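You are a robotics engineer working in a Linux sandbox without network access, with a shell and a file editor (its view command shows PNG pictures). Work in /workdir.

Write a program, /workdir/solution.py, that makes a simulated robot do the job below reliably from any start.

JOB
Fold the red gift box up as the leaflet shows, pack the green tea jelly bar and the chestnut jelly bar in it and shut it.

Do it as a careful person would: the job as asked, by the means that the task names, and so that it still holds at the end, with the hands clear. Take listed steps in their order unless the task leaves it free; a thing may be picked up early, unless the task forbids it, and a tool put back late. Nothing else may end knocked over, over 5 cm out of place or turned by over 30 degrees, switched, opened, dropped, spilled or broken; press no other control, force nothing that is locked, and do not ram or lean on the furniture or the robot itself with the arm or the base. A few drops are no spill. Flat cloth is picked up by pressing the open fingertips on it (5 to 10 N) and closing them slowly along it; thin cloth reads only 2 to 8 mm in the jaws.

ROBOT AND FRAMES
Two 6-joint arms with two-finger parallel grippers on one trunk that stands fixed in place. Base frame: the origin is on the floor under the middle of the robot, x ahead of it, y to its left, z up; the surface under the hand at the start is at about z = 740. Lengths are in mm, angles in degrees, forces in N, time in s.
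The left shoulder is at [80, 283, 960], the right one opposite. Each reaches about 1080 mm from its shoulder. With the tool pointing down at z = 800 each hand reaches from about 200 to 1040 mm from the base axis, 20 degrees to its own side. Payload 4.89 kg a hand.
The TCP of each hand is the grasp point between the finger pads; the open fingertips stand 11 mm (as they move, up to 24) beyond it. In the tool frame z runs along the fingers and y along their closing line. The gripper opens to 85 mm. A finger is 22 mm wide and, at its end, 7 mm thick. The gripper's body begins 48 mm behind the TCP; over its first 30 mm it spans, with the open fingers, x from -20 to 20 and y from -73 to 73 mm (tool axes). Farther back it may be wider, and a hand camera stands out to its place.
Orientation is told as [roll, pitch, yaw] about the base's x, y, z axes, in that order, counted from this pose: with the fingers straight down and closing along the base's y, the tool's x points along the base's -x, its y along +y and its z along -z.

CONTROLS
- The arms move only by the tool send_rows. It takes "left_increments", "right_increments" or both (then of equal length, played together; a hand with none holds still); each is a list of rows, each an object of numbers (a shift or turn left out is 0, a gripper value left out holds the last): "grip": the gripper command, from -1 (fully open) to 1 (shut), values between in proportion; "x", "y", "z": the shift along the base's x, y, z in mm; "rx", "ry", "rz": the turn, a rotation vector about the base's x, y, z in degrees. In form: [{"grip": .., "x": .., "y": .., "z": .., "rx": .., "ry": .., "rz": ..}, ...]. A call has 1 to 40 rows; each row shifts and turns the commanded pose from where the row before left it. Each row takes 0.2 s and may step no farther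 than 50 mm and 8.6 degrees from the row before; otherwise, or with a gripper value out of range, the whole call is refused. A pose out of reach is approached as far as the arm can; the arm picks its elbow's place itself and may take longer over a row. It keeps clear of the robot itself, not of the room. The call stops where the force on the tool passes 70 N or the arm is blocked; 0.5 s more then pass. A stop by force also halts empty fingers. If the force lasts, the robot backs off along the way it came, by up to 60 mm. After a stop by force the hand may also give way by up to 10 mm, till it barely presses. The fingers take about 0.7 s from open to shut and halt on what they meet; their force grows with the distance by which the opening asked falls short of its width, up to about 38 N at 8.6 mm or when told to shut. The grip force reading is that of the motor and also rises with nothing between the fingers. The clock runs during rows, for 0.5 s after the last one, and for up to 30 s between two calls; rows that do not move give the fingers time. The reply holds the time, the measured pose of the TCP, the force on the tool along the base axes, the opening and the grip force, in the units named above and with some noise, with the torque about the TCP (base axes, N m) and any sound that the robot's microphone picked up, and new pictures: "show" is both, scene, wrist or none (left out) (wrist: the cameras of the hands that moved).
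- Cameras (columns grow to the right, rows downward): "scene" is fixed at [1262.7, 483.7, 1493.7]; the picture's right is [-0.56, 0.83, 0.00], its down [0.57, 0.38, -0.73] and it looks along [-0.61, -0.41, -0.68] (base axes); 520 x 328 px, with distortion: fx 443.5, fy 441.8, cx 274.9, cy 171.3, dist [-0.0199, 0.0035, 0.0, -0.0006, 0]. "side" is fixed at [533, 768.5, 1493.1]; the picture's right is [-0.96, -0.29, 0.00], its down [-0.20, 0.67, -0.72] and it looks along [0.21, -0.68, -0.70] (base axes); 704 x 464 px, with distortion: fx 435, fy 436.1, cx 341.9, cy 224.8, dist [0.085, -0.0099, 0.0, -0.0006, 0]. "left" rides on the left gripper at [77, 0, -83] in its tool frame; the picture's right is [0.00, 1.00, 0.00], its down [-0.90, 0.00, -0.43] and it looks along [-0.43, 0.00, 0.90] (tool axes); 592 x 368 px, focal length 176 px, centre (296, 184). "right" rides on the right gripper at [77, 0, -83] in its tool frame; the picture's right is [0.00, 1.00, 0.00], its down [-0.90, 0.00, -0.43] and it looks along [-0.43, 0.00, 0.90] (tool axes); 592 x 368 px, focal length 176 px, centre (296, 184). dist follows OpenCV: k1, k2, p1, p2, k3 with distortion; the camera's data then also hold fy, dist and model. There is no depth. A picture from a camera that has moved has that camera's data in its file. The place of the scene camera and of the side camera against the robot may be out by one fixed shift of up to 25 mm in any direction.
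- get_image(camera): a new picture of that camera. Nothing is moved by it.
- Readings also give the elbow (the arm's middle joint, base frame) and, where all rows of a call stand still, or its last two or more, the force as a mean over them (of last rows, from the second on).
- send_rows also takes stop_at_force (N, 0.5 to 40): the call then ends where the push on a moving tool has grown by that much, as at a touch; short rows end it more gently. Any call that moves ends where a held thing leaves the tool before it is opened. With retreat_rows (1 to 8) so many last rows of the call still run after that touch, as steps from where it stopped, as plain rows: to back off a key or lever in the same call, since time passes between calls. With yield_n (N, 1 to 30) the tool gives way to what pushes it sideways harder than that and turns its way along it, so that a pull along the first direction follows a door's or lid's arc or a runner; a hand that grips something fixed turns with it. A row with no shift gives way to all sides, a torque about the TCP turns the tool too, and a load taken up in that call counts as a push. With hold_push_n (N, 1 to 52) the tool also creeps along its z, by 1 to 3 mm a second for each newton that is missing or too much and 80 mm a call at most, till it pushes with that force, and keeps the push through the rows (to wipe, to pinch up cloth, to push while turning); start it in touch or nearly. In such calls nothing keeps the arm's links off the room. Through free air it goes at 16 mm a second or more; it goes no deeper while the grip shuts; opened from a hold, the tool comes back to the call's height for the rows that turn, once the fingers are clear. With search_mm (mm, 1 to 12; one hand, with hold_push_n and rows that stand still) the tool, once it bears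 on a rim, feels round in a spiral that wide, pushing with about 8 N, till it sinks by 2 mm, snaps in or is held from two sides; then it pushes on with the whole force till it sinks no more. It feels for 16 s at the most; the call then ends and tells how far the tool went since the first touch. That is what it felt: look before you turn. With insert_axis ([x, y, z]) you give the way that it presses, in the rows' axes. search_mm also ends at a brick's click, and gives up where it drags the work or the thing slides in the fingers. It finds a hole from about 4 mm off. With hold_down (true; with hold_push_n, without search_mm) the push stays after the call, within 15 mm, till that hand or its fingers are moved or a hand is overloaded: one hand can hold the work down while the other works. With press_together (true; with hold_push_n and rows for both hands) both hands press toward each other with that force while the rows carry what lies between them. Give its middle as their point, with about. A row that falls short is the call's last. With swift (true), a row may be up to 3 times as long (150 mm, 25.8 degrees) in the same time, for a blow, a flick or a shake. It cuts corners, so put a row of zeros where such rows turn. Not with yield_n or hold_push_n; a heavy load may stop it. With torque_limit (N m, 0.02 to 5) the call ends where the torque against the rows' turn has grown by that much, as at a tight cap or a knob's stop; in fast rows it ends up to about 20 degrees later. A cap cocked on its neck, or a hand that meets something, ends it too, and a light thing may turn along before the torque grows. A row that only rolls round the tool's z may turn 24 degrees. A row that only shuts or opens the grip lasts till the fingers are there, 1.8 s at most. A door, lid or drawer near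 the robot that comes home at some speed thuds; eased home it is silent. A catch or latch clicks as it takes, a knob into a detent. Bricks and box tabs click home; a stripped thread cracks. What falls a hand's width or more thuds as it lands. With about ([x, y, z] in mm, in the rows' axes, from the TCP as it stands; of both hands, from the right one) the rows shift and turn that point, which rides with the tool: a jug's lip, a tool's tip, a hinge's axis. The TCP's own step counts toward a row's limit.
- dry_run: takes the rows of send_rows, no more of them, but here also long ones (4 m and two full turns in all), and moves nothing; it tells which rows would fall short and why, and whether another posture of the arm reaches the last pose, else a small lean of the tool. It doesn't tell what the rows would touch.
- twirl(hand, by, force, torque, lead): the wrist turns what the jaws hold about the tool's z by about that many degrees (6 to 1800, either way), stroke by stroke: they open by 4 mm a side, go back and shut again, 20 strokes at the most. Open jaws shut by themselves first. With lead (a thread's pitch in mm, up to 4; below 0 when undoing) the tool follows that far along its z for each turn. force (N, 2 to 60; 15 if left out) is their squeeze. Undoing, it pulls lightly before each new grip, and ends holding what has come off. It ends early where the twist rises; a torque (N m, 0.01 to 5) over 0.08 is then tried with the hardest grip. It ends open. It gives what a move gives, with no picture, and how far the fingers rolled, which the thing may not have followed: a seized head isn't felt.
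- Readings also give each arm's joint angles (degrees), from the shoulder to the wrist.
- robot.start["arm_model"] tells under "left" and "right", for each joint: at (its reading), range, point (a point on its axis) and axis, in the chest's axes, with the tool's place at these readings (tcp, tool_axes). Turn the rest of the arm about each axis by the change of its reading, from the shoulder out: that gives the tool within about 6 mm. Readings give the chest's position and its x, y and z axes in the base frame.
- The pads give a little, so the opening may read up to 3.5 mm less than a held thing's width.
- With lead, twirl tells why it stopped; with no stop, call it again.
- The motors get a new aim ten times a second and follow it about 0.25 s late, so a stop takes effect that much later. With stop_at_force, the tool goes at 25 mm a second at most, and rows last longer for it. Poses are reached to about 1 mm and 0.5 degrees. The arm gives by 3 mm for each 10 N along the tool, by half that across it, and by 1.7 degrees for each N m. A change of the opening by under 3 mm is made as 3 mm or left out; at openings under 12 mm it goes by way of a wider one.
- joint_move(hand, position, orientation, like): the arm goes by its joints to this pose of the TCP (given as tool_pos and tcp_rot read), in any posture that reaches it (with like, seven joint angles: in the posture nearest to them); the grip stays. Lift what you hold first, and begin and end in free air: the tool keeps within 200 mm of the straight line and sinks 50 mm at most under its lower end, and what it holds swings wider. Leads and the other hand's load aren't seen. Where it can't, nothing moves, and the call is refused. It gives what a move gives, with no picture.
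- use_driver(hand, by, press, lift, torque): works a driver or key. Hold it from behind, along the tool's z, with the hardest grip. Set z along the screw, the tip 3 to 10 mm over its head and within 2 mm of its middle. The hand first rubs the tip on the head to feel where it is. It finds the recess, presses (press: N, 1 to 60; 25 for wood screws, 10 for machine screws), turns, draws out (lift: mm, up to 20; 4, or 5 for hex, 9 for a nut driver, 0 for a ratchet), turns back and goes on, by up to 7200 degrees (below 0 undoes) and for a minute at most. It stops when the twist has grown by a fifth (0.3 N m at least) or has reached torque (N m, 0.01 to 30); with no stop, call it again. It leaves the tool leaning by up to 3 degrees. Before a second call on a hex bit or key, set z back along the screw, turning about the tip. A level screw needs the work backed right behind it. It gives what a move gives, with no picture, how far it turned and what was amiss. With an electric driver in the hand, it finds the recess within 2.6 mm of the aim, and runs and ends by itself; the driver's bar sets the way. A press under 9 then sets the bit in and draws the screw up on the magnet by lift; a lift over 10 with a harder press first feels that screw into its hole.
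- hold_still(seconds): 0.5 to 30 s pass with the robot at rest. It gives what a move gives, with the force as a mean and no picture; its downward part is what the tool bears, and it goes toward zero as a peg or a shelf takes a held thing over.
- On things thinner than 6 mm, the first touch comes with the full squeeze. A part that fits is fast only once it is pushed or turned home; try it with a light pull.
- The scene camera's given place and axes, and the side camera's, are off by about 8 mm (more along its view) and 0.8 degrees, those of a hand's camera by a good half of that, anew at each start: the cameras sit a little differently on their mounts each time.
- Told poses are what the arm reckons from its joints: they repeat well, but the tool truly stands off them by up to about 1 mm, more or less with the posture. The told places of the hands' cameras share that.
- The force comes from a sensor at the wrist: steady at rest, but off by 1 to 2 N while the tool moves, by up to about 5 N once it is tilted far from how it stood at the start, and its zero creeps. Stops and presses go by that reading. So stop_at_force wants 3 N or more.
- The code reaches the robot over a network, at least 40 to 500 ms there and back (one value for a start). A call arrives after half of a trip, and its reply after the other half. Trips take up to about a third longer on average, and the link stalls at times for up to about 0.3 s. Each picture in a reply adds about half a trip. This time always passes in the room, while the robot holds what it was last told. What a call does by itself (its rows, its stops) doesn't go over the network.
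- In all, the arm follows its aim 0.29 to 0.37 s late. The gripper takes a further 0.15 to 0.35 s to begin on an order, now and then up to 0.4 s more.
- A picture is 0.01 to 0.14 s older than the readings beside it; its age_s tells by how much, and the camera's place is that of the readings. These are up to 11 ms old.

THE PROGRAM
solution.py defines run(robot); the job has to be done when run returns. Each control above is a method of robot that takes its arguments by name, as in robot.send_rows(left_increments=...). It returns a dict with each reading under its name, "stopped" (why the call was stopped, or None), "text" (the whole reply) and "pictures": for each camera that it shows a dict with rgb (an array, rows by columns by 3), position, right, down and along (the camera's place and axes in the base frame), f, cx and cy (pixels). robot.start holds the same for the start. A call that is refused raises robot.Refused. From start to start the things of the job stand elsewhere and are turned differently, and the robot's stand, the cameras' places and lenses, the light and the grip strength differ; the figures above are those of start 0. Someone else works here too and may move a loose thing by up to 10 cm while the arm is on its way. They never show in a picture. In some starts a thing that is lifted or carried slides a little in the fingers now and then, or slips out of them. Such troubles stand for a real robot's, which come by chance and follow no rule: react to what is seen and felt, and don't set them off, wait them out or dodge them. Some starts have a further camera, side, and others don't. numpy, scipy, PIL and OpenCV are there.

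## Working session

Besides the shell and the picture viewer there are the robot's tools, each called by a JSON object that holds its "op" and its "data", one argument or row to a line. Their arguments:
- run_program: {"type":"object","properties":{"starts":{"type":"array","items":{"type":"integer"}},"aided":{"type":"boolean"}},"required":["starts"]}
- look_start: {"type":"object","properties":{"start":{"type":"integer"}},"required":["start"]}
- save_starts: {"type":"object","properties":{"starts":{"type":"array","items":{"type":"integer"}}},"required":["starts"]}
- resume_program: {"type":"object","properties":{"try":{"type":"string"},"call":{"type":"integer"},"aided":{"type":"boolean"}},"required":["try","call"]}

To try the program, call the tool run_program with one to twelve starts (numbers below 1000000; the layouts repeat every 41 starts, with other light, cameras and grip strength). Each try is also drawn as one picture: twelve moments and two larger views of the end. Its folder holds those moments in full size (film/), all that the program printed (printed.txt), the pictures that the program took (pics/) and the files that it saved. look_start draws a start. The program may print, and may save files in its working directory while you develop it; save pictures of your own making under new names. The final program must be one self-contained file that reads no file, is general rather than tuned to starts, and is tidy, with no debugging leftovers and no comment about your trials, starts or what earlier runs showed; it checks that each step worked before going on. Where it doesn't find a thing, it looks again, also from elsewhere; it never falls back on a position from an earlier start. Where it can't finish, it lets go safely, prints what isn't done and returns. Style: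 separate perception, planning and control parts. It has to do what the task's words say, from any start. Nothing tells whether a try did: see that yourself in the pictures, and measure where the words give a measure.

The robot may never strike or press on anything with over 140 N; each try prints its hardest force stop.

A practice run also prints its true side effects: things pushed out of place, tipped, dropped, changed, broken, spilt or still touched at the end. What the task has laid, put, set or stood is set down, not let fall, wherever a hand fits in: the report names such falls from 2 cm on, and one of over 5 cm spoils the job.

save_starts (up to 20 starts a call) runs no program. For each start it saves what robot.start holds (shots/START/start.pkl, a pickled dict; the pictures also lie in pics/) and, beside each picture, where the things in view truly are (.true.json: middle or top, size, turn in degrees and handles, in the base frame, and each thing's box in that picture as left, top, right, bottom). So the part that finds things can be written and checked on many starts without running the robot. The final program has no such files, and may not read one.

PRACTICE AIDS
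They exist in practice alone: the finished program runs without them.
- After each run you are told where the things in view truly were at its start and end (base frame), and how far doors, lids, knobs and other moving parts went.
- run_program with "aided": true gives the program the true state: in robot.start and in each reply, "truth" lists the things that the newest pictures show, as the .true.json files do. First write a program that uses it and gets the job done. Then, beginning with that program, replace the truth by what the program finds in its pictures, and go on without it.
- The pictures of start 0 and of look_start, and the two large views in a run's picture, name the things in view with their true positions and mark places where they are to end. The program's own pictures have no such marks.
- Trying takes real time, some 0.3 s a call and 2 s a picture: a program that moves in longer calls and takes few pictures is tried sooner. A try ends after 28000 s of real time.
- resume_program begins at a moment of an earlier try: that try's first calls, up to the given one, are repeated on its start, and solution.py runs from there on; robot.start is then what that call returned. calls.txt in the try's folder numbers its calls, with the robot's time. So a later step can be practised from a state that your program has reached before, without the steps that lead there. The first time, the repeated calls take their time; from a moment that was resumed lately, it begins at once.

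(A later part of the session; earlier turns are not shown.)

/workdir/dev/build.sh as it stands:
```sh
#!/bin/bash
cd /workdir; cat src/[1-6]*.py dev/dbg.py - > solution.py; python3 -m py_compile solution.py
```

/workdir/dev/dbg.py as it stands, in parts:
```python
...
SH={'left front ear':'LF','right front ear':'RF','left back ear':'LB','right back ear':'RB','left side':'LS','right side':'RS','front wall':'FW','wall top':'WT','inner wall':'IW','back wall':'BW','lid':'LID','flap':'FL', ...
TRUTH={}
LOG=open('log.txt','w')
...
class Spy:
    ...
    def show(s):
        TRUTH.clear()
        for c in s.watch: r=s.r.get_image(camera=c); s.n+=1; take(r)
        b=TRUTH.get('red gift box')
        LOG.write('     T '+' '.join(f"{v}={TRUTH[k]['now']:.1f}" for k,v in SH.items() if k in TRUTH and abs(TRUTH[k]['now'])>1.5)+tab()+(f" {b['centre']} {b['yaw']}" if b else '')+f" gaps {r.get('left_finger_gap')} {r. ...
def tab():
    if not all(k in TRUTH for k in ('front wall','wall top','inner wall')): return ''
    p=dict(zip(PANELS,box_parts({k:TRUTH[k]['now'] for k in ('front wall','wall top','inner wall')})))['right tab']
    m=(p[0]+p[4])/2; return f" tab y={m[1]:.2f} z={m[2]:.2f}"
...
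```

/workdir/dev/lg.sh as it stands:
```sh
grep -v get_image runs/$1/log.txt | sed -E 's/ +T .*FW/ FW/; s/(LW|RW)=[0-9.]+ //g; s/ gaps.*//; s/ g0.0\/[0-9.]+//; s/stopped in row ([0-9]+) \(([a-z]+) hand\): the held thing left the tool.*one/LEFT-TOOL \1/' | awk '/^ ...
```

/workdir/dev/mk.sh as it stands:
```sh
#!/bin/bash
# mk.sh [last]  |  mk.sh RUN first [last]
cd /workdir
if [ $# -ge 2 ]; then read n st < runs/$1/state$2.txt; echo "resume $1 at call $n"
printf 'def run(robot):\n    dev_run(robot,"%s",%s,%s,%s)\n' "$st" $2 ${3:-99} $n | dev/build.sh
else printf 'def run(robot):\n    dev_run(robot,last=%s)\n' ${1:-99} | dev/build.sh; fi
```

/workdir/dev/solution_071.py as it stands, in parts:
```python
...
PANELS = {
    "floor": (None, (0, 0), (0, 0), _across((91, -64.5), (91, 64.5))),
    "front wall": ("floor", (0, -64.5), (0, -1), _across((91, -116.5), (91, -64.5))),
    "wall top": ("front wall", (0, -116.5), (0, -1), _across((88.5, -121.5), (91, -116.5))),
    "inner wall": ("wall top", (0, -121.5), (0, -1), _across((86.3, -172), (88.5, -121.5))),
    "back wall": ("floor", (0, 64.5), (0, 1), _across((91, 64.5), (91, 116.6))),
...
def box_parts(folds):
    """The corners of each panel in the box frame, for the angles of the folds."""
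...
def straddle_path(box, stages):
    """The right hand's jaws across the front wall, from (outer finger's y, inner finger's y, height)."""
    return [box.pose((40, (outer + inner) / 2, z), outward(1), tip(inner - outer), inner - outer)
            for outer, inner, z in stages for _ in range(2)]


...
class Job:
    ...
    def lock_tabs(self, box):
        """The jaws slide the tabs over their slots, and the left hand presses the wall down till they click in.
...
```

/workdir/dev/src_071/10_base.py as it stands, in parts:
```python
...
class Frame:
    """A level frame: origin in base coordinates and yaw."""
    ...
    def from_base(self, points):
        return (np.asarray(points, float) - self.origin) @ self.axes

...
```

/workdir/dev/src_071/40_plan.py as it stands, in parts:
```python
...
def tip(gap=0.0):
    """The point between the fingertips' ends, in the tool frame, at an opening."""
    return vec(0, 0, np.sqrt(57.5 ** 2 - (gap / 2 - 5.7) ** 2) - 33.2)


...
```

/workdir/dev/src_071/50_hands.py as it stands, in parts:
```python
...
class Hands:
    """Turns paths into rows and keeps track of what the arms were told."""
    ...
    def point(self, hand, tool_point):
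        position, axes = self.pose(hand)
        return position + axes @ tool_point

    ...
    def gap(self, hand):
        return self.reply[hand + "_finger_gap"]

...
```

View /tmp/a.png

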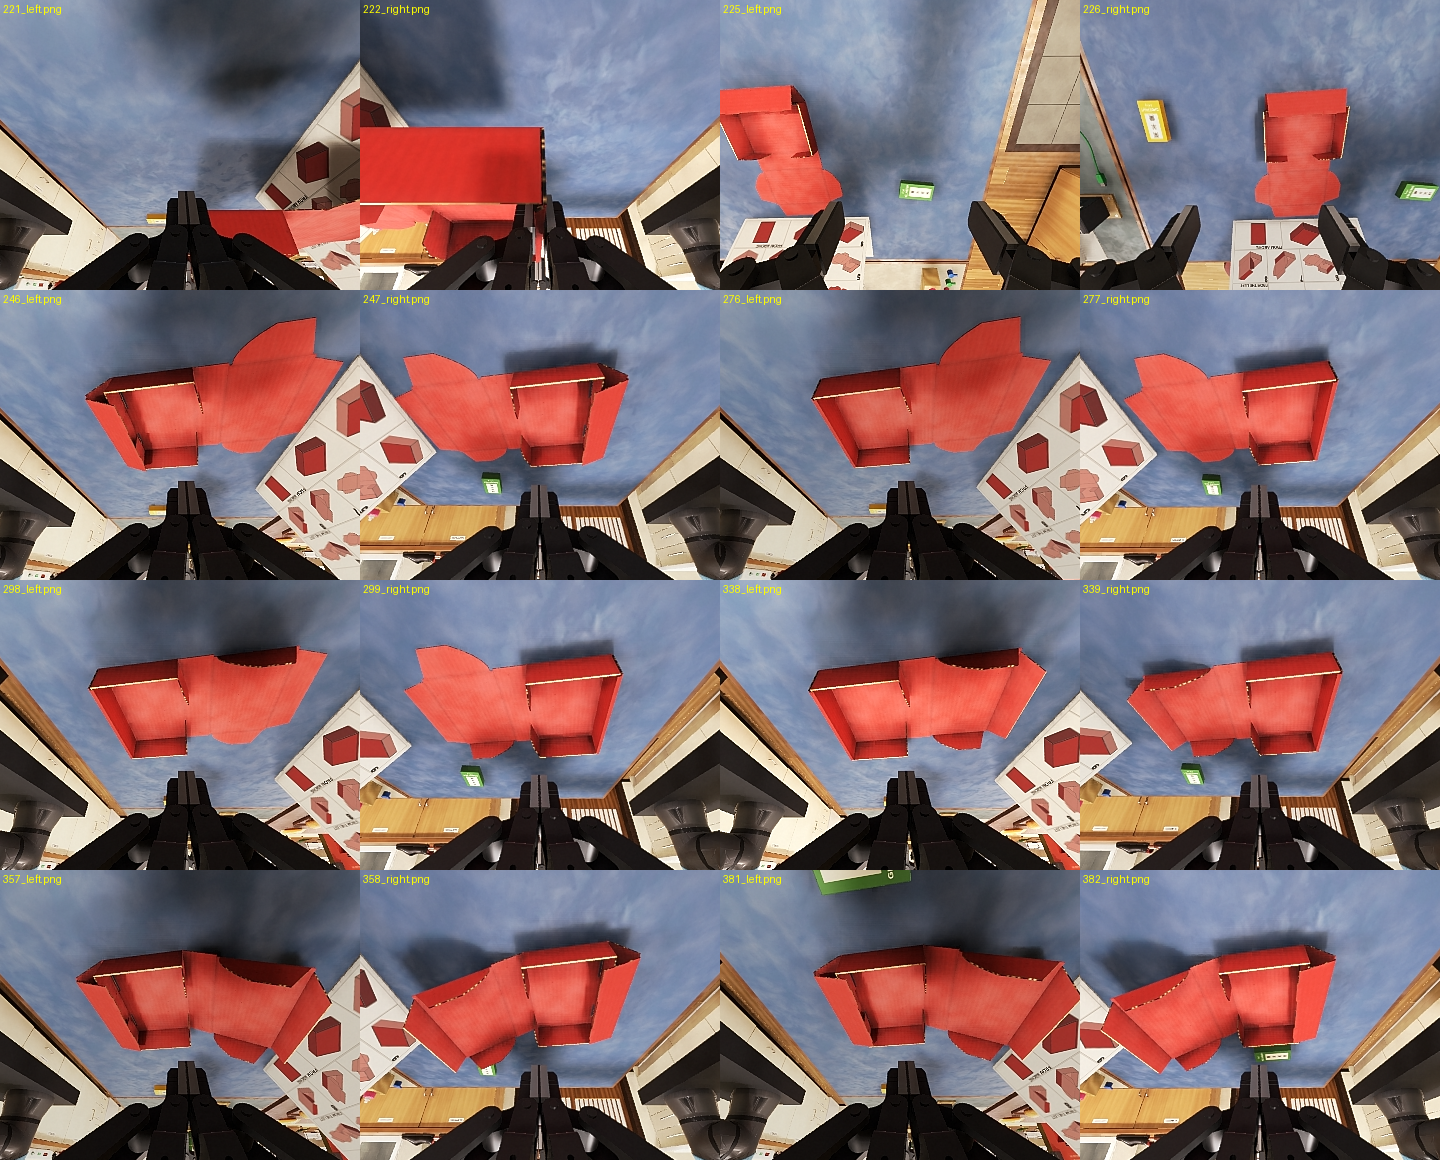

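```bash
cd /workdir; dev/mk.sh 6; tail -3 solution.py; ls runs | tail -30; for s in 1019 1011 1010; do echo "#### $s"; dev/lg.sh 070_start$s | awk '/== 6/{p=1} /== 7/{p=0} p' | tail -22 | cut -c1-190; done
```

```text
    LOG.close()
def run(robot):
    dev_run(robot,last=6)
060_start1009
064_start1004
064_start1005
064_start2006
064_start2050
065_start1005
066_start1005
067_start1005
068_start1005
069_start1005
070_start1010
070_start1011
070_start1012
070_start1013
070_start1014
070_start1015
070_start1016
070_start1017
070_start1018
070_start1019
071_start3000
071_start3001
071_start3002
071_start3003
071_start3004
071_start3005
071_start3006
071_start3007
071_start3008
071_start3009
#### 1019
158 t=338.7 l[4] [596.0, 58.7, 816.0] F[-0.8, 0.8, 4.8] (r F[0.9, 0.9, 2.2]) 
159 t=340.0 l[2] [596.1, 58.8, 815.6] F[-2.5, 1.5, 10.5] (r F[1.1, 1.0, 1.9]) 
160 t=341.3 l[2] [596.2, 59.1, 815.3] F[-3.2, 1.6, 14.9] (r F[2.1, 1.0, 1.5]) 
161 t=342.7 (l F[-3.3, 1.6, 15.2]) r[3] [591.6, -39.8, 781.5] F[2.0, 0.9, 1.5] g14.0/21.3 
162 t=344.0 l[2] [596.2, 59.1, 815.2] F[-3.9, 1.8, 17.7] (r F[2.1, 1.3, 1.5]) 
163 t=345.2 l[2] [596.2, 59.1, 815.1] F[-5.1, 2.2, 22.8] (r F[2.6, 0.6, 1.0]) 
164 t=346.5 l[2] [596.3, 59.2, 815.0] F[-6.4, 2.4, 27.5] (r F[2.9, 1.0, 0.8]) 
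165 t=348.6 l[6] [596.7, 59.5, 839.0] F[-0.8, 1.1, -0.4] (r F[0.6, 0.4, 1.9]) 
166 t=352.4 (l F[-1.0, 1.0, -0.5]) r[11] [591.6, -39.7, 780.1] F[0.3, 0.5, -0.6] g6.4/17.8 
167 t=354.1 l[4] [596.4, 59.1, 825.0] F[0.7, 0.8, 1.2] (r F[0.1, 0.5, -0.6]) 
168 t=355.5 (l F[0.6, 0.6, 1.0]) r[3] [591.5, -39.7, 780.1] F[0.0, 0.7, -0.6] g6.4/17.9 
169 t=357.2 l[4] [597.1, 58.4, 817.2] F[-1.6, 1.4, 6.9] (r F[1.3, 1.0, -0.5]) 
170 t=358.5 l[2] [597.2, 58.4, 816.8] F[-1.6, 1.0, 12.3] (r F[1.5, 0.0, -0.5]) 
171 t=359.8 l[2] [597.3, 58.4, 816.2] F[-2.5, 1.5, 17.1] (r F[2.6, 0.4, -0.6]) 
172 t=361.9 (l F[-0.2, 1.0, 13.9]) r[3] [591.5, -39.7, 780.2] F[1.3, 1.1, -0.6] g7.2/0.7 heard: click, click
173 t=363.2 l[2] [597.9, 58.2, 815.1] F[-0.8, 1.7, 17.0] (r F[1.5, 0.8, -0.6]) 
174 t=364.9 l[4] [597.1, 123.4, 904.8] F[1.0, 0.8, -0.7] (r F[0.6, 0.7, -0.8]) 
175 t=367.3 (l F[1.2, 0.5, -0.5]) r[8] [593.6, -39.8, 884.0] F[0.8, 0.5, -0.3] g30.4/0.0 
176 t=370.8 l[13] [707.0, 120.5, 976.2] F[0.6, 0.6, 0.5] r[13] [709.1, -122.7, 976.7] F[-0.3, 0.9, 0.8] g0.0/23.4 
  look178 [654.9  -0.7] -90.4 a=1.00 err[-0.1 -0.7] -0.4 FW=89/90 WT=87/91 IW=92/88 LS=90/89 RS=91/89
  look178 [654.9  -0.7] -90.4 a=1.00 err[-0.1 -0.7] -0.4 FW=88/90 WT=36/91 IW=72/88 LS=91/89 RS=91/89
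  look178 [654.7  -0.8] -90.4 a=0.87 err[-0.3 -0.8] -0.4 FW=107/90 WT=-2/91 IW=-1/88 LS=83/89 RS=87/89
#### 1011
162 t=355.9 (l F[-1.7, 1.1, 23.4]) r[8] [533.2, -0.5, 804.9] F[-4.1, -0.5, 1.8] 
163 t=357.6 (l F[-1.1, 1.2, 23.8]) r[4] [504.5, 0.0, 769.7] F[0.2, -0.4, 0.0] 
164 t=366.4 (l F[-1.5, 1.0, 23.7]) r[39] [645.0, -40.6, 825.0] F[0.2, 0.0, 1.9] g46.1/0.2 
165 t=368.0 (l F[-1.2, 1.1, 23.6]) r[3] [647.3, -40.4, 820.0] F[1.5, -0.9, 10.4] g46.8/1.9 
166 t=370.4 (l F[0.2, -1.0, 23.8]) r[7] [649.3, -40.4, 812.8] F[-1.3, -4.1, 36.9] g35.6/11.9 
167 t=373.1 l[16] [683.6, 62.4, 867.5] F[-2.0, 0.2, -0.6] (r F[0.2, 0.3, -0.7]) LEFT-TOOL 10
168 t=375.5 l[7] [639.8, 104.4, 890.4] F[-1.7, -0.3, -0.6] (r F[0.0, 0.4, -0.3]) 
169 t=379.4 (l F[-1.6, -0.3, -0.7]) r[11] [634.3, -40.3, 781.4] F[0.2, -0.2, 2.3] g6.5/7.1 
170 t=381.3 l[5] [639.2, 58.4, 825.2] F[-1.7, -0.4, -0.1] (r F[0.7, 0.0, 2.5]) 
171 t=382.9 (l F[-2.0, -0.2, -0.6]) r[3] [634.4, -40.3, 781.3] F[0.2, -0.6, 3.6] g6.5/7.1 
172 t=384.7 l[4] [639.2, 58.2, 818.2] F[-3.4, 1.1, 8.3] (r F[1.8, 0.2, 2.1]) 
173 t=386.0 l[2] [639.2, 58.3, 817.9] F[-4.7, 0.8, 14.2] (r F[2.0, 0.1, 1.9]) 
174 t=387.4 l[2] [639.6, 58.6, 817.5] F[-5.2, 1.0, 18.2] (r F[2.6, 0.1, 1.0]) 
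175 t=389.7 (l F[-3.3, 0.4, 15.1]) r[3] [633.3, -40.3, 780.0] F[-0.9, -0.5, -0.1] g6.8/5.4 
176 t=391.0 l[2] [640.5, 58.5, 816.3] F[-2.4, 0.4, 16.2] (r F[-1.2, -0.4, -0.3]) 
177 t=392.4 l[2] [640.6, 58.5, 815.5] F[-2.9, 0.3, 19.0] (r F[-0.2, -0.4, -0.4]) heard: click, click
178 t=394.2 l[4] [639.7, 123.7, 904.8] F[-1.9, 0.0, -0.7] (r F[0.1, 0.1, -0.3]) 
179 t=396.8 (l F[-1.7, -0.3, -0.7]) r[8] [636.4, -40.2, 883.6] F[0.4, -0.1, -1.0] g29.9/0.0 
180 t=401.3 l[13] [751.0, 121.9, 976.1] F[-1.5, -0.3, -0.1] r[13] [750.6, -122.3, 976.3] F[0.7, 0.7, 0.1] g0.0/25.1 
  look182 [697.    0.4] -90.2 a=0.99 err[0.  0.4] -0.2 FW=89/90 WT=87/86 IW=92/93 LS=89/89 RS=91/89
  look182 [697.2   0.4] -90.2 a=0.99 err[0.2 0.4] -0.2 FW=89/90 WT=35/86 IW=71/93 LS=90/89 RS=91/89
  look182 [696.9   0.3] -90.1 a=0.85 err[-0.1  0.3] -0.1 FW=107/90 WT=-1/86 IW=-1/93 LS=82/89 RS=86/89
#### 1010
125 t=248.7 (l F[-4.3, -1.2, 24.2]) r[6] [402.9, 6.1, 763.9] F[-0.2, -0.1, 0.7] stopped in row 6 (right hand): F
126 t=250.3 (l F[-3.5, -1.1, 23.7]) r[5] [409.7, 6.9, 763.7] F[-10.6, 1.5, 7.6] 
127 t=252.6 (l F[-0.8, -0.1, 23.5]) r[8] [430.1, 5.4, 804.8] F[-4.6, -0.2, 2.0] 
128 t=254.1 (l F[-0.7, -0.3, 23.7]) r[4] [401.0, 6.4, 769.5] F[-0.4, 0.8, 0.8] 
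129 t=262.6 (l F[-0.9, 0.2, 23.9]) r[39] [538.5, -38.6, 824.7] F[0.1, 0.8, 2.1] g46.3/0.4 
130 t=264.7 (l F[-0.7, -0.2, 23.6]) r[3] [539.7, -38.7, 814.9] F[0.7, -0.1, 1.8] g44.4/1.3 
131 t=266.8 (l F[-0.5, -0.3, 23.2]) r[7] [542.1, -38.4, 799.0] F[1.3, -0.4, 9.9] g34.4/2.9 
132 t=270.8 l[16] [540.0, 105.3, 885.9] F[0.4, -0.5, -0.3] (r F[-0.3, 0.8, 1.5]) 
133 t=273.7 (l F[0.2, -0.6, -0.2]) r[11] [527.8, -38.3, 781.4] F[0.1, 0.5, 3.9] g6.0/17.2 
134 t=275.4 l[5] [538.3, 59.4, 825.5] F[0.4, -0.7, 0.1] (r F[0.8, 1.0, 3.5]) 
135 t=276.7 (l F[0.5, -0.3, -0.1]) r[3] [527.9, -38.3, 781.3] F[0.7, 1.1, 3.3] g6.4/3.8 
136 t=278.2 l[4] [538.3, 59.8, 818.0] F[0.0, -2.7, 9.3] (r F[1.3, 0.9, 3.2]) 
137 t=279.3 l[2] [538.5, 59.7, 817.3] F[-1.0, -2.8, 15.0] (r F[2.3, 1.3, 1.7]) 
138 t=280.4 l[2] [538.9, 60.0, 816.0] F[-1.1, -2.9, 17.7] (r F[2.4, 1.5, 0.9]) 
139 t=282.3 (l F[0.6, -2.9, 15.9]) r[3] [528.1, -39.0, 780.0] F[-0.2, 1.0, 0.4] g8.0/0.0 heard: click, click
140 t=283.4 l[2] [539.2, 60.0, 815.2] F[-0.1, -0.7, 18.3] (r F[0.1, 0.9, 0.4]) 
141 t=284.9 l[4] [540.4, 124.9, 904.9] F[0.2, -0.6, 0.1] (r F[-0.6, 0.7, -0.2]) 
142 t=287.2 (l F[0.1, -0.7, -0.1]) r[8] [530.6, -38.8, 884.2] F[-0.4, -0.1, -0.2] g30.0/0.0 
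143 t=290.5 l[13] [646.0, 118.4, 976.0] F[-0.5, 0.3, -0.9] r[13] [647.0, -126.3, 976.1] F[-1.1, 0.0, 0.2] g0.0/17.3 
  look145 [592.3  -1.8] -92.8 a=0.99 err[0.3 0.2] 0.2 FW=89/90 WT=87/89 IW=92/90 LS=89/89 RS=91/89
  look145 [592.3  -1.8] -92.8 a=0.99 err[0.3 0.2] 0.2 FW=88/90 WT=35/89 IW=72/90 LS=90/89 RS=88/89
  look145 [592.   -1.9] -92.8 a=0.84 err[-0.   0.1] 0.2 FW=107/90 WT=-1/89 IW=-1/90 LS=84/89 RS=86/89
```

{"op": "run_program", "data": {
  "starts": [3009],
  "aided": true
}}

```text
start 3009: the program ran to its end; ended at 377 s after 171 calls; force stops 0; side effects: none; picture: runs/072_start3009/film.png
truly, at the start (base frame, mm): red gift box middle [652.0, -103.0, 741.0], turned 175.0 degrees; green tea jelly bar middle [778.0, 272.0, 751.0], turned -6.0 degrees; red gift box inside top [652.0, -104.0, 742.0], turned 175.0 degrees; chestnut jelly bar middle [565.0, -388.0, 753.0], turned -122.0 degrees; red gift box inner wall middle [666.0, 43.0, 741.0], turned to -0.0 degrees (shut 90.0, open 0.0); red gift box lid middle [636.0, -280.0, 741.0], turned to 0.0 degrees (shut 90.0, open 0.0); red gift box lid flap middle [628.0, -363.0, 741.0], turned to -0.1 degrees (shut 90.0, open 0.0); red gift box wall top middle [664.0, 15.0, 741.0], turned to -0.0 degrees (shut 90.0, open 0.0); red gift box right lid wing middle [529.0, -274.0, 741.0], turned to 0.0 degrees (shut 90.0, open 0.0); red gift box front wall middle [661.0, -13.0, 741.0], turned to -0.0 degrees (shut 90.0, open 0.0); red gift box left lid wing middle [742.0, -294.0, 741.0], turned to 0.0 degrees (shut 90.0, open 0.0); red gift box back wall middle [644.0, -194.0, 741.0], turned to -0.0 degrees (shut 90.0, open 0.0); red gift box right front ear middle [545.0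, -1.0, 741.0], turned to 0.0 degrees (shut 90.0, open 0.0); red gift box right back ear middle [528.0, -182.0, 741.0], turned to 0.0 degrees (shut 90.0, open 0.0); red gift box left front ear middle [777.0, -23.0, 741.0], turned to -0.0 degrees (shut 90.0, open 0.0); red gift box left back ear middle [760.0, -204.0, 741.0], turned to 0.0 degrees (shut 90.0, open 0.0)
truly, at the end (base frame, mm): red gift box middle [587.0, -6.0, 741.0], turned -91.0 degrees; green tea jelly bar middle [778.0, 272.0, 751.0], turned -6.0 degrees; red gift box inside top [588.0, -6.0, 742.0], turned -91.0 degrees; chestnut jelly bar middle [564.0, -481.0, 751.0], turned -90.0 degrees; red gift box right back ear middle [649.0, -70.0, 767.0], turned to 88.2 degrees (shut 90.0, open 0.0); red gift box left back ear middle [651.0, 57.0, 767.0], turned to 88.5 degrees (shut 90.0, open 0.0); red gift box left side middle [588.0, 86.0, 767.0], turned to 89.2 degrees (shut 90.0, open 0.0); red gift box right side middle [586.0, -97.0, 767.0], turned to 89.2 degrees (shut 90.0, open 0.0); red gift box left front ear middle [526.0, 57.0, 767.0], turned to 89.6 degrees (shut 90.0, open 0.0); red gift box right front ear middle [524.0, -67.0, 767.0], turned to 89.6 degrees (shut 90.0, open 0.0); red gift box wall top middle [525.0, -5.0, 793.0], turned to 86.3 degrees (shut 90.0, open 0.0); red gift box back wall middle [678.0, -7.0, 741.0], turned to -0.0 degrees (shut 90.0, open 0.0); red gift box right lid wing middle [767.0, -115.0, 741.0], turned to 0.1 degrees (shut 90.0, open 0.0); red gift box inner wall middle [528.0, -5.0, 768.0], turned to 92.9 degrees (shut 90.0, open 0.0); red gift box left lid wing middle [770.0, 99.0, 741.0], turned to 0.1 degrees (shut 90.0, open 0.0); red gift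 box front wall middle [522.0, -5.0, 767.0], turned to 89.5 degrees (shut 90.0, open 0.0)
truly, parts that move: red gift box inner wall turns from 90 (shut) to 0 (open) degrees: -0 at the start, -0 to 125.6 on the way, 92.9 at the end; red gift box lid turns from 90 (shut) to 0 (open) degrees: 0 at the start, -0.2 to 0.1 on the way, 0 at the end; red gift box lid flap turns from 90 (shut) to 0 (open) degrees: -0.1 at the start, -0.2 to -0.1 on the way, -0.2 at the end; red gift box wall top turns from 90 (shut) to 0 (open) degrees: -0 at the start, -0 to 87.5 on the way, 86.3 at the end; red gift box right lid wing turns from 90 (shut) to 0 (open) degrees: 0 at the start, 0 to 0.2 on the way, 0.1 at the end; red gift box front wall turns from 90 (shut) to 0 (open) degrees: -0 at the start, -0.1 to 90.5 on the way, 89.5 at the end; red gift box left lid wing turns from 90 (shut) to 0 (open) degrees: 0 at the start, 0 to 0.2 on the way, 0.1 at the end; red gift box back wall turns from 90 (shut) to 0 (open) degrees: -0 at the start, -0.7 to 0.2 on the way, -0 at the end
```

```bash
cd /workdir; sed -n 128,150p runs/071_start3009/calls.txt | awk '{printf "%s:%s:%s ", $1,$2,substr($4,1,1)} END{print ""}'; dev/lg.sh 072_start3009 | awk '/== 6/{p=1} /== 7/{p=0} p' | cut -c1-190; cat dev/mkt.sh
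```

```text
128:291.6:g 129:294.8:s 130:296.4:s 131:296.6:g 132:298.4:s 133:300.6:s 134:302.6:s 135:304.1:s 136:304.4:g 137:308.0:s 138:310.1:s 139:312.2:s 140:314.2:s 141:316.8:s 142:318.5:s 143:327.3:s 144:328.8:s 145:331.3:s 146:332.5:s 147:336.6:s 148:340.4:s 149:342.4:s 150:343.9:s 
== 6 fold the front wall over and lock its tabs after call 128 t=287.6
129 t=291.3 l[7] [636.0, 1.4, 837.1] F[0.3, -1.0, -0.2] (r F[1.4, -0.6, -0.8]) 
130 t=292.9 (l F[0.3, -0.9, -0.1]) r[3] [640.5, -127.8, 975.9] F[1.4, 0.6, -1.0] 
  look131 [584.8  -3.9] -90.6 a=0.97 err[-0.2  1.1] 0.4 
132 t=295.0 l[3] [636.0, 2.2, 775.8] F[0.8, -0.9, -0.2] (r F[0.9, -0.2, -0.6]) 
133 t=297.2 l[8] [635.9, 2.4, 768.0] F[0.1, -1.6, 1.2] (r F[1.1, -0.1, -0.7]) stopped in row 7 (left hand): F
134 t=299.1 l[5] [636.2, 2.3, 766.9] F[-5.8, 0.4, 23.4] (r F[1.4, -0.3, -0.5]) 
135 t=300.7 (l F[-5.3, 0.1, 23.1]) r[3] [639.5, -126.3, 976.9] F[1.1, -0.5, -0.9] 
  look136 [584.9  -4. ] -90.5 a=0.98 err[-0.1  1. ] 0.5 
137 t=304.8 (l F[-4.6, 0.3, 23.4]) r[12] [424.8, -72.8, 874.6] F[0.5, -0.7, 0.5] 
138 t=306.9 (l F[-4.8, -0.1, 22.7]) r[6] [397.3, -2.3, 771.4] F[0.0, -0.5, 0.4] 
139 t=309.1 (l F[-4.2, 0.0, 22.8]) r[6] [396.0, -2.3, 763.8] F[0.2, -0.7, 1.1] stopped in row 6 (right hand): F
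140 t=311.1 (l F[-0.9, -0.4, 23.7]) r[5] [403.6, -1.9, 764.0] F[-11.1, -0.2, 7.0] 
141 t=313.7 (l F[1.4, -0.6, 23.1]) r[8] [424.7, -2.2, 804.8] F[-4.2, 0.9, 2.0] 
142 t=315.4 (l F[1.7, 0.0, 24.1]) r[4] [395.6, -1.9, 770.3] F[-0.4, -0.7, 1.4] 
143 t=324.1 (l F[1.2, -0.8, 24.0]) r[39] [535.0, -43.4, 823.7] F[-0.2, -0.1, 1.2] g46.0/0.2 
144 t=325.7 (l F[1.1, -0.7, 24.1]) r[3] [536.3, -44.0, 815.4] F[0.5, -0.4, 3.7] g46.4/1.0 
145 t=328.2 (l F[1.1, -1.0, 24.2]) r[7] [537.7, -43.9, 797.5] F[0.1, -0.2, 1.1] g33.2/0.9 LEFT-TOOL 7
146 t=329.3 (l F[1.1, -1.0, 24.0]) r[1] [537.3, -43.6, 796.0] F[0.5, -1.7, 3.3] g32.9/0.8 
147 t=333.5 l[16] [530.2, 101.1, 884.8] F[0.5, -1.8, -0.7] (r F[-0.8, -0.5, 2.0]) 
148 t=337.3 (l F[0.5, -1.6, -0.3]) r[11] [523.9, -43.5, 780.1] F[0.8, 0.3, 1.1] g6.5/6.3 
149 t=339.2 l[5] [530.3, 56.0, 825.9] F[0.5, -1.3, -0.3] (r F[0.8, 0.2, 0.9]) 
150 t=340.8 (l F[0.6, -1.2, -0.4]) r[3] [523.8, -43.5, 780.0] F[0.7, 0.1, 0.4] g6.5/6.5 
151 t=342.5 l[4] [530.3, 56.0, 818.4] F[-1.7, -0.7, 8.7] (r F[1.4, 0.0, 0.7]) 
152 t=343.9 l[2] [530.3, 56.0, 818.0] F[-4.0, -0.1, 15.2] (r F[1.9, -0.2, 0.6]) 
153 t=345.2 l[2] [530.6, 56.1, 817.6] F[-4.6, 0.3, 19.7] (r F[2.6, 0.0, 0.4]) 
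154 t=347.4 (l F[-2.3, -0.5, 16.8]) r[3] [523.6, -43.6, 780.0] F[-1.3, 0.1, 0.1] g9.1/6.0 
155 t=348.8 l[2] [531.4, 56.2, 816.7] F[-1.7, -0.4, 19.4] (r F[-1.2, 0.0, 0.6]) 
156 t=350.1 l[2] [531.4, 56.3, 816.6] F[-2.7, -0.1, 24.2] (r F[-0.5, 0.3, 0.3]) 
157 t=351.4 l[2] [531.4, 56.3, 816.5] F[-4.3, 0.2, 29.3] (r F[-0.3, 0.3, 0.3]) 
158 t=353.6 l[6] [530.2, 55.9, 839.4] F[0.6, -1.6, -0.7] (r F[0.4, -0.2, 0.5]) 
159 t=357.4 (l F[0.6, -1.9, -1.0]) r[11] [524.3, -43.7, 779.6] F[0.6, -0.3, 0.9] g6.5/12.4 
160 t=359.1 l[4] [530.0, 55.6, 825.8] F[0.5, -1.2, 0.0] (r F[0.2, -0.3, 0.8]) 
161 t=360.7 (l F[0.6, -1.0, 0.1]) r[3] [524.4, -43.7, 779.6] F[0.2, -0.5, 0.8] g6.5/12.3 
162 t=362.5 l[4] [530.6, 56.0, 818.0] F[-2.1, -0.7, 9.3] (r F[1.9, 0.7, 0.8]) 
163 t=363.8 l[2] [530.7, 56.0, 817.7] F[-3.6, -0.8, 14.7] (r F[2.1, -0.2, 0.8]) 
164 t=365.1 l[2] [531.0, 56.1, 817.3] F[-4.4, -0.3, 19.5] (r F[2.1, -0.2, 0.7]) 
165 t=366.7 (l F[-0.7, -1.2, 14.8]) r[3] [524.1, -43.7, 779.4] F[0.4, -0.2, 0.7] g7.2/0.1 heard: click, click
166 t=368.0 l[2] [531.6, 56.2, 815.7] F[-0.6, -1.1, 17.0] (r F[0.4, -0.2, 0.9]) 
167 t=369.8 l[4] [531.4, 121.0, 904.8] F[0.2, -1.9, 0.2] (r F[0.4, 0.7, 1.0]) 
168 t=372.3 (l F[0.3, -1.6, -0.1]) r[8] [525.7, -43.7, 883.7] F[0.4, -0.1, -0.3] g30.4/0.1 
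169 t=376.1 l[13] [641.6, 118.0, 975.9] F[0.0, -1.1, -0.9] r[13] [641.4, -127.4, 975.9] F[1.8, -1.1, -0.8] g0.0/20.1 
  look171 [587.9  -4.8] -90.7 a=0.99 err[0.9 1.2] 0.3 FW=88/90 WT=87/86 IW=92/93 LS=89/89 RS=90/89
  look171 [587.8  -4.8] -90.7 a=0.99 err[0.8 1.2] 0.3 FW=89/90 WT=22/86 IW=73/93 LS=90/89 RS=91/89
  look171 [587.5  -4.9] -90.6 a=0.83 err[0.5 1.1] 0.4 FW=107/90 WT=-2/86 IW=-1/93 LS=85/89 RS=86/89
#!/bin/bash
# mkt.sh RUN state < test source (defines test(job))
cd /workdir; read n st < runs/$1/state$2.txt; echo "resume $1 at call $n"
(cat -; printf '\ndef run(robot):\n    dev_run(robot,"%s",call=%s,test=test)\n' "$st" $n) | dev/build.sh
```

```bash
cd /workdir; cat > /tmp/obs.py <<'E'
def run(robot):
    spy=Spy(robot); r=robot.start
    print('\n'.join(l for l in r['text'].split('\n') if not l.startswith(('chest','truth')) and 'joint' not in l and 'elbow' not in l)[:900])
    for c in ('left','right','scene','side'):
        try: spy.get_image(camera=c)
        except Exception as e: print(e)
    b=TRUTH.get('red gift box')
    print('T '+' '.join(f"{v}={TRUTH[k]['now']:.1f}" for k,v in SH.items() if k in TRUTH)+tab(), b and (b['centre'],b['yaw']))
    if b:
        f=Frame((*b['centre'][:2],b['centre'][2]-0.75),b['yaw']); h=Hands(robot)
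        for hand in ('left','right'): print(hand, f.from_base(h.point(hand,tip(h.gap(hand)))), h.gap(hand))
E
dev/build.sh < /tmp/obs.py
```

```text
(no output)
```

{"op": "resume_program", "data": {
  "try": "071_start3009",
  "call": 148,
  "aided": true
}}

```text
start 3009: the program ran to its end; ended at 342 s after 4 calls; force stops 0; side effects: gift box front is still touched; gift box inner is still touched; picture: runs/073_start3009/film.png
truly, at the start (base frame, mm): red gift box middle [652.0, -103.0, 741.0], turned 175.0 degrees; green tea jelly bar middle [778.0, 272.0, 751.0], turned -6.0 degrees; red gift box inside top [652.0, -104.0, 742.0], turned 175.0 degrees; chestnut jelly bar middle [565.0, -388.0, 753.0], turned -122.0 degrees; red gift box inner wall middle [666.0, 43.0, 741.0], turned to -0.0 degrees (shut 90.0, open 0.0); red gift box lid middle [636.0, -280.0, 741.0], turned to 0.0 degrees (shut 90.0, open 0.0); red gift box lid flap middle [628.0, -363.0, 741.0], turned to -0.1 degrees (shut 90.0, open 0.0); red gift box wall top middle [664.0, 15.0, 741.0], turned to -0.0 degrees (shut 90.0, open 0.0); red gift box right lid wing middle [529.0, -274.0, 741.0], turned to 0.0 degrees (shut 90.0, open 0.0); red gift box front wall middle [661.0, -13.0, 741.0], turned to -0.0 degrees (shut 90.0, open 0.0); red gift box left lid wing middle [742.0, -294.0, 741.0], turned to 0.0 degrees (shut 90.0, open 0.0); red gift box back wall middle [644.0, -194.0, 741.0], turned to -0.0 degrees (shut 90.0, open 0.0); red gift box right front ear middle [545.0, -1.0, 741.0], turned to 0.0 degrees (shut 90.0, open 0.0); red gift box right back ear middle [528.0, -182.0, 741.0], turned to 0.0 degrees (shut 90.0, open 0.0); red gift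 box left front ear middle [777.0, -23.0, 741.0], turned to -0.0 degrees (shut 90.0, open 0.0); red gift box left back ear middle [760.0, -204.0, 741.0], turned to 0.0 degrees (shut 90.0, open 0.0)
truly, at the end (base frame, mm): red gift box middle [587.0, -6.0, 741.0], turned -91.0 degrees; green tea jelly bar middle [778.0, 272.0, 751.0], turned -6.0 degrees; red gift box inside top [588.0, -6.0, 742.0], turned -91.0 degrees; chestnut jelly bar middle [564.0, -480.0, 751.0], turned -90.0 degrees; red gift box right front ear middle [524.0, -68.0, 768.0], turned to 90.0 degrees (shut 90.0, open 0.0); red gift box inner wall middle [527.0, -5.0, 770.0], turned to 124.7 degrees (shut 90.0, open 0.0); red gift box front wall middle [523.0, -5.0, 767.0], turned to 90.5 degrees (shut 90.0, open 0.0); red gift box wall top middle [525.0, -5.0, 794.0], turned to 54.8 degrees (shut 90.0, open 0.0); red gift box right side middle [585.0, -98.0, 767.0], turned to 88.0 degrees (shut 90.0, open 0.0); red gift box right back ear middle [648.0, -71.0, 768.0], turned to 90.0 degrees (shut 90.0, open 0.0); red gift box left side middle [588.0, 86.0, 767.0], turned to 88.0 degrees (shut 90.0, open 0.0); red gift box left back ear middle [651.0, 57.0, 768.0], turned to 88.7 degrees (shut 90.0, open 0.0); red gift box back wall middle [678.0, -7.0, 741.0], turned to -0.3 degrees (shut 90.0, open 0.0); red gift box lid middle [765.0, -9.0, 741.0], turned to 0.0 degrees (shut 90.0, open 0.0); red gift box right lid wing middle [766.0, -116.0, 741.0], turned to 0.1 degrees (shut 90.0, open 0.0); red gift box left lid wing middle [770.0, 98.0, 741.0], turned to 0.2 degrees (shut 90.0, open 0.0)
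truly, parts that move: red gift box inner wall turns from 90 (shut) to 0 (open) degrees: -0 at the start, -0 to 125.1 on the way, 124.7 at the end; red gift box lid turns from 90 (shut) to 0 (open) degrees: 0 at the start, -0.2 to 0.1 on the way, 0 at the end; red gift box lid flap turns from 90 (shut) to 0 (open) degrees: -0.1 at the start, -0.2 to -0.1 on the way, -0.2 at the end; red gift box wall top turns from 90 (shut) to 0 (open) degrees: -0 at the start, -0.3 to 54.8 on the way, 54.8 at the end; red gift box right lid wing turns from 90 (shut) to 0 (open) degrees: 0 at the start, 0 to 0.2 on the way, 0.1 at the end; red gift box front wall turns from 90 (shut) to 0 (open) degrees: -0 at the start, -0.1 to 90.5 on the way, 90.5 at the end; red gift box left lid wing turns from 90 (shut) to 0 (open) degrees: 0 at the start, 0 to 0.2 on the way, 0.2 at the end; red gift box back wall turns from 90 (shut) to 0 (open) degrees: -0 at the start, -0.4 to 0.2 on the way, -0.3 at the end
clock: 340.4
left_tool_pos: [530.8, 102.1, 885.2]
left_tcp_rot: [-27.0, 8.1, -4.9]
left_wrist_force: [0.5, -1.4, -0.6]
left_mean force: [0.55, -1.58, -0.73]
left_moment: [0.18, 0.08, -0.06]
left_finger_gap: 0.0
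left_grip_force: 21.6
right_tool_pos: [524.1, -42.4, 780.5]
right_tcp_rot: [0.1, 0.0, 89.1]
right_wrist_force: [0.1, 0.2, 3.8]
right_mean force: [0.45, -0.26, 3.7]
right_moment: [-0.07, 0.09, -0.03]
right_finger_gap: 6.5
right_grip_force: 5.9
T LF=90.0 RF=90.0 LB=88.7 RB=90.0 LS=88.0 RS=88.0 FW=90.5 WT=54.8 IW=124.7 BW=-0.4 LID=0.0 LW=0.2 RW=0.1 tab y=-59.94 z=3.39 ([587.0, -6.0, 741.0], -91.0)
left [-96.4 -61.8 123.8] 0.0
right [ 37.5 -62.3  16. ] 6.5
```

```bash
cd /workdir; cat > dev/mkl.sh <<'E'
#!/bin/bash
# lock test from a moment at which the right jaws straddle the wall low; stdin defines test(job, box)
cd /workdir
(cat -; cat <<'P'

def run(robot):
    spy=Spy(robot); job=Job(spy); h=job.hands
    spy.watch=('left','right'); spy.show()
    b=TRUTH['red gift box']
    box=Frame(BOX[:3],BOX[3]) if 'BOX' in globals() else Frame((*b['centre'][:2],740.2),b['yaw'])
    job.box=box; job.eyes.height=box.origin[2]
    try: test(job,box)
    except Failed as e: LOG.write(f'FAILED {e}\n')
    LOG.close()
P
) | dev/build.sh
E
chmod +x dev/mkl.sh
python - <<'E'
import sys; sys.path.insert(0,'dev')
exec(open('dev/solution_071.py').read())
for f in ((89.5,86.3,92.9),(89.5,90.8,88.4),(90.5,54.8,124.7)):
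    p=dict(zip(PANELS,box_parts(dict(zip(('front wall','wall top','inner wall'),f)))))['right tab']; print((p[0]+p[4])/2)
b=Frame((586.6,-2.9,740.2),-90.9); print(straddle_path(b,[(-64.2,-59.8,16)])[0][0])
E
dev/mkl.sh <<'E'
BOX=(586.6,-3.3,740.2,-90.9)
def test(job,box):
    job.lock_tabs(box)
E
```

```text
[ 33.         -58.78292865   0.92764678]
[ 33.         -58.76956957   0.53527597]
[ 33.         -59.93549995   3.39441762]
[523.97935609 -41.92121163 780.39337941]
```

{"op": "resume_program", "data": {
  "try": "071_start3009",
  "call": 148,
  "aided": true
}}

```text
start 3009: the program ran to its end; ended at 393 s after 59 calls; force stops 0; side effects: gift box roll is still touched; gift box inner is still touched; picture: runs/074_start3009/film.png
truly, at the start (base frame, mm): red gift box middle [652.0, -103.0, 741.0], turned 175.0 degrees; green tea jelly bar middle [778.0, 272.0, 751.0], turned -6.0 degrees; red gift box inside top [652.0, -104.0, 742.0], turned 175.0 degrees; chestnut jelly bar middle [565.0, -388.0, 753.0], turned -122.0 degrees; red gift box inner wall middle [666.0, 43.0, 741.0], turned to -0.0 degrees (shut 90.0, open 0.0); red gift box lid middle [636.0, -280.0, 741.0], turned to 0.0 degrees (shut 90.0, open 0.0); red gift box lid flap middle [628.0, -363.0, 741.0], turned to -0.1 degrees (shut 90.0, open 0.0); red gift box wall top middle [664.0, 15.0, 741.0], turned to -0.0 degrees (shut 90.0, open 0.0); red gift box right lid wing middle [529.0, -274.0, 741.0], turned to 0.0 degrees (shut 90.0, open 0.0); red gift box front wall middle [661.0, -13.0, 741.0], turned to -0.0 degrees (shut 90.0, open 0.0); red gift box left lid wing middle [742.0, -294.0, 741.0], turned to 0.0 degrees (shut 90.0, open 0.0); red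 gift box back wall middle [644.0, -194.0, 741.0], turned to -0.0 degrees (shut 90.0, open 0.0); red gift box right front ear middle [545.0, -1.0, 741.0], turned to 0.0 degrees (shut 90.0, open 0.0); red gift box right back ear middle [528.0, -182.0, 741.0], turned to 0.0 degrees (shut 90.0, open 0.0); red gift box left front ear middle [777.0, -23.0, 741.0], turned to -0.0 degrees (shut 90.0, open 0.0); red gift box left back ear middle [760.0, -204.0, 741.0], turned to 0.0 degrees (shut 90.0, open 0.0)
truly, at the end (base frame, mm): red gift box middle [587.0, -6.0, 741.0], turned -91.0 degrees; green tea jelly bar middle [778.0, 272.0, 751.0], turned -6.0 degrees; red gift box inside top [588.0, -6.0, 742.0], turned -91.0 degrees; chestnut jelly bar middle [564.0, -480.0, 751.0], turned -90.0 degrees; red gift box right front ear middle [524.0, -67.0, 767.0], turned to 90.1 degrees (shut 90.0, open 0.0); red gift box inner wall middle [527.0, -5.0, 767.0], turned to 92.0 degrees (shut 90.0, open 0.0); red gift box front wall middle [523.0, -5.0, 767.0], turned to 90.5 degrees (shut 90.0, open 0.0); red gift box wall top middle [525.0, -5.0, 793.0], turned to 88.4 degrees (shut 90.0, open 0.0); red gift box left side middle [588.0, 86.0, 767.0], turned to 89.2 degrees (shut 90.0, open 0.0); red gift box right side middle [586.0, -97.0, 767.0], turned to 89.2 degrees (shut 90.0, open 0.0); red gift box left back ear middle [651.0, 57.0, 767.0], turned to 88.3 degrees (shut 90.0, open 0.0); red gift box right back ear middle [649.0, -70.0, 767.0], turned to 89.5 degrees (shut 90.0, open 0.0); red gift box back wall middle [678.0, -7.0, 741.0], turned to -0.0 degrees (shut 90.0, open 0.0); red gift box lid middle [765.0, -8.0, 741.0], turned to -0.0 degrees (shut 90.0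, open 0.0); red gift box left lid wing middle [770.0, 99.0, 741.0], turned to 0.1 degrees (shut 90.0, open 0.0); red gift box right lid wing middle [766.0, -115.0, 741.0], turned to 0.1 degrees (shut 90.0, open 0.0)
truly, parts that move: red gift box inner wall turns from 90 (shut) to 0 (open) degrees: -0 at the start, -0 to 125.1 on the way, 92 at the end; red gift box lid turns from 90 (shut) to 0 (open) degrees: 0 at the start, 0 to 0.1 on the way, -0 at the end; red gift box lid flap turns from 90 (shut) to 0 (open) degrees: -0.1 at the start, -0.1 to -0.1 on the way, -0.1 at the end; red gift box wall top turns from 90 (shut) to 0 (open) degrees: -0 at the start, -0 to 88.4 on the way, 88.4 at the end; red gift box right lid wing turns from 90 (shut) to 0 (open) degrees: 0 at the start, 0 to 0.1 on the way, 0.1 at the end; red gift box front wall turns from 90 (shut) to 0 (open) degrees: -0 at the start, -0 to 90.5 on the way, 90.5 at the end; red gift box left lid wing turns from 90 (shut) to 0 (open) degrees: 0 at the start, 0 to 0.2 on the way, 0.1 at the end; red gift box back wall turns from 90 (shut) to 0 (open) degrees: -0 at the start, -1 to -0 on the way, -0 at the end
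```

```bash
cd /workdir; dev/lg.sh 074_start3009 | cut -c1-230
```

```text
 FW=90.5 WT=54.8 IW=124.7 tab y=-59.94 z=3.39 [587.0, -6.0, 741.0] -91.0
3 t=344.5 (l F[0.6, -1.8, -0.7]) r[11] [524.1, -42.0, 779.9] F[0.8, -0.4, 0.7] g6.5/5.5  FW=90.5 WT=54.7 IW=124.8 tab y=-59.94 z=3.40 [587.0, -6.0, 742.0] -91.0
6 t=347.4 l[5] [531.9, 57.4, 825.4] F[0.5, -1.7, 0.0] (r F[0.3, -0.3, 0.4])  FW=90.5 WT=54.8 IW=124.7 tab y=-59.94 z=3.39 [587.0, -6.0, 742.0] -91.0
9 t=349.9 (l F[0.3, -1.4, 0.3]) r[3] [524.2, -42.2, 779.9] F[0.3, -0.4, 0.3] g6.5/6.0  FW=90.5 WT=54.8 IW=124.7 tab y=-59.94 z=3.39 [587.0, -6.0, 742.0] -91.0
12 t=352.6 l[4] [531.3, 56.4, 818.3] F[-2.1, -0.9, 10.2] (r F[0.7, -0.8, 0.7])  FW=90.5 WT=55.4 IW=124.1 tab y=-59.91 z=3.35 [587.0, -6.0, 741.0] -91.0
15 t=354.9 l[2] [531.4, 56.4, 818.0] F[-3.3, -0.9, 15.4] (r F[1.3, -0.9, 0.9])  FW=90.5 WT=56.6 IW=123.0 tab y=-59.94 z=3.26 [587.0, -6.0, 741.0] -91.0
18 t=357.1 l[2] [531.6, 56.5, 817.4] F[-3.5, -0.8, 19.3] (r F[1.8, -1.2, 1.1])  FW=90.5 WT=64.3 IW=115.6 tab y=-59.89 z=2.68 [587.0, -6.0, 741.0] -91.0
21 t=360.4 (l F[-1.8, -1.0, 17.5]) r[3] [524.2, -42.1, 779.8] F[2.1, -0.2, 0.4] g8.4/4.1  FW=90.5 WT=73.2 IW=104.7 tab y=-57.79 z=1.97 [587.0, -6.0, 741.0] -91.0
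24 t=362.8 l[2] [532.0, 56.4, 816.5] F[-1.2, -0.5, 19.9] (r F[2.3, -0.4, 0.6])  FW=90.5 WT=73.2 IW=104.7 tab y=-57.79 z=1.97 [587.0, -6.0, 741.0] -91.0
27 t=365.1 l[2] [532.0, 56.5, 816.4] F[-2.0, -0.6, 25.0] (r F[2.5, -0.1, 0.4])  FW=90.5 WT=73.2 IW=104.7 tab y=-57.79 z=1.97 [587.0, -6.0, 741.0] -91.0
30 t=367.4 l[2] [532.0, 56.5, 816.3] F[-3.5, 0.1, 29.9] (r F[2.8, -0.2, 0.8])  FW=90.5 WT=73.2 IW=104.8 tab y=-57.88 z=1.97 [587.0, -6.0, 741.0] -91.0
33 t=370.4 l[6] [530.7, 56.7, 839.8] F[0.0, -1.1, -0.6] (r F[0.1, -0.3, 0.8])  FW=89.8 WT=70.5 IW=109.5 tab y=-59.79 z=2.24 [587.0, -6.0, 741.0] -91.0
36 t=375.2 (l F[0.1, -1.4, -0.7]) r[11] [524.1, -41.7, 780.0] F[0.0, -0.8, 1.1] g6.5/11.6  FW=90.2 WT=60.3 IW=119.5 tab y=-59.97 z=3.01 [587.0, -5.0, 741.0] -91.0
39 t=377.8 l[4] [531.2, 56.6, 825.7] F[0.9, -0.8, 0.2] (r F[-0.2, -0.4, 0.7])  FW=90.2 WT=60.2 IW=119.6 tab y=-59.97 z=3.02 [587.0, -5.0, 741.0] -91.0
42 t=380.3 (l F[0.5, -1.0, 0.1]) r[3] [524.1, -41.7, 780.0] F[-0.6, -0.4, 0.7] g6.5/11.8  FW=90.2 WT=60.2 IW=119.6 tab y=-59.97 z=3.02 [587.0, -5.0, 741.0] -91.0
45 t=383.0 l[4] [531.0, 56.6, 818.0] F[-1.6, -1.3, 8.9] (r F[0.7, -0.5, 0.4])  FW=90.4 WT=60.7 IW=119.2 tab y=-60.03 z=2.97 [587.0, -5.0, 741.0] -91.0
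48 t=385.3 l[2] [531.1, 56.6, 817.6] F[-2.6, -0.7, 15.0] (r F[0.8, -0.7, 0.7])  FW=90.4 WT=61.5 IW=118.3 tab y=-59.91 z=2.90 [587.0, -5.0, 741.0] -91.0
51 t=387.6 l[2] [531.3, 56.8, 817.2] F[-3.6, -1.0, 19.8] (r F[1.5, -0.8, 1.1])  FW=90.4 WT=64.3 IW=115.6 tab y=-59.89 z=2.69 [587.0, -6.0, 741.0] -91.0
54 t=390.1 (l F[-1.4, -1.2, 14.9]) r[3] [524.0, -41.8, 779.9] F[0.0, -0.7, 0.9] g7.2/0.3 heard: click, click FW=90.5 WT=88.3 IW=92.0 tab y=-59.78 z=0.66 [587.0, -6.0, 741.0] -91.0
57 t=392.4 l[2] [532.2, 56.6, 815.5] F[-2.2, -2.9, 17.7] (r F[0.0, -0.5, 0.5])  FW=90.5 WT=88.4 IW=92.0 tab y=-59.87 z=0.65 [587.0, -6.0, 741.0] -91.0
```

```bash
cd /workdir; dev/build.sh < /tmp/obs.py
```

```text
(no output)
```

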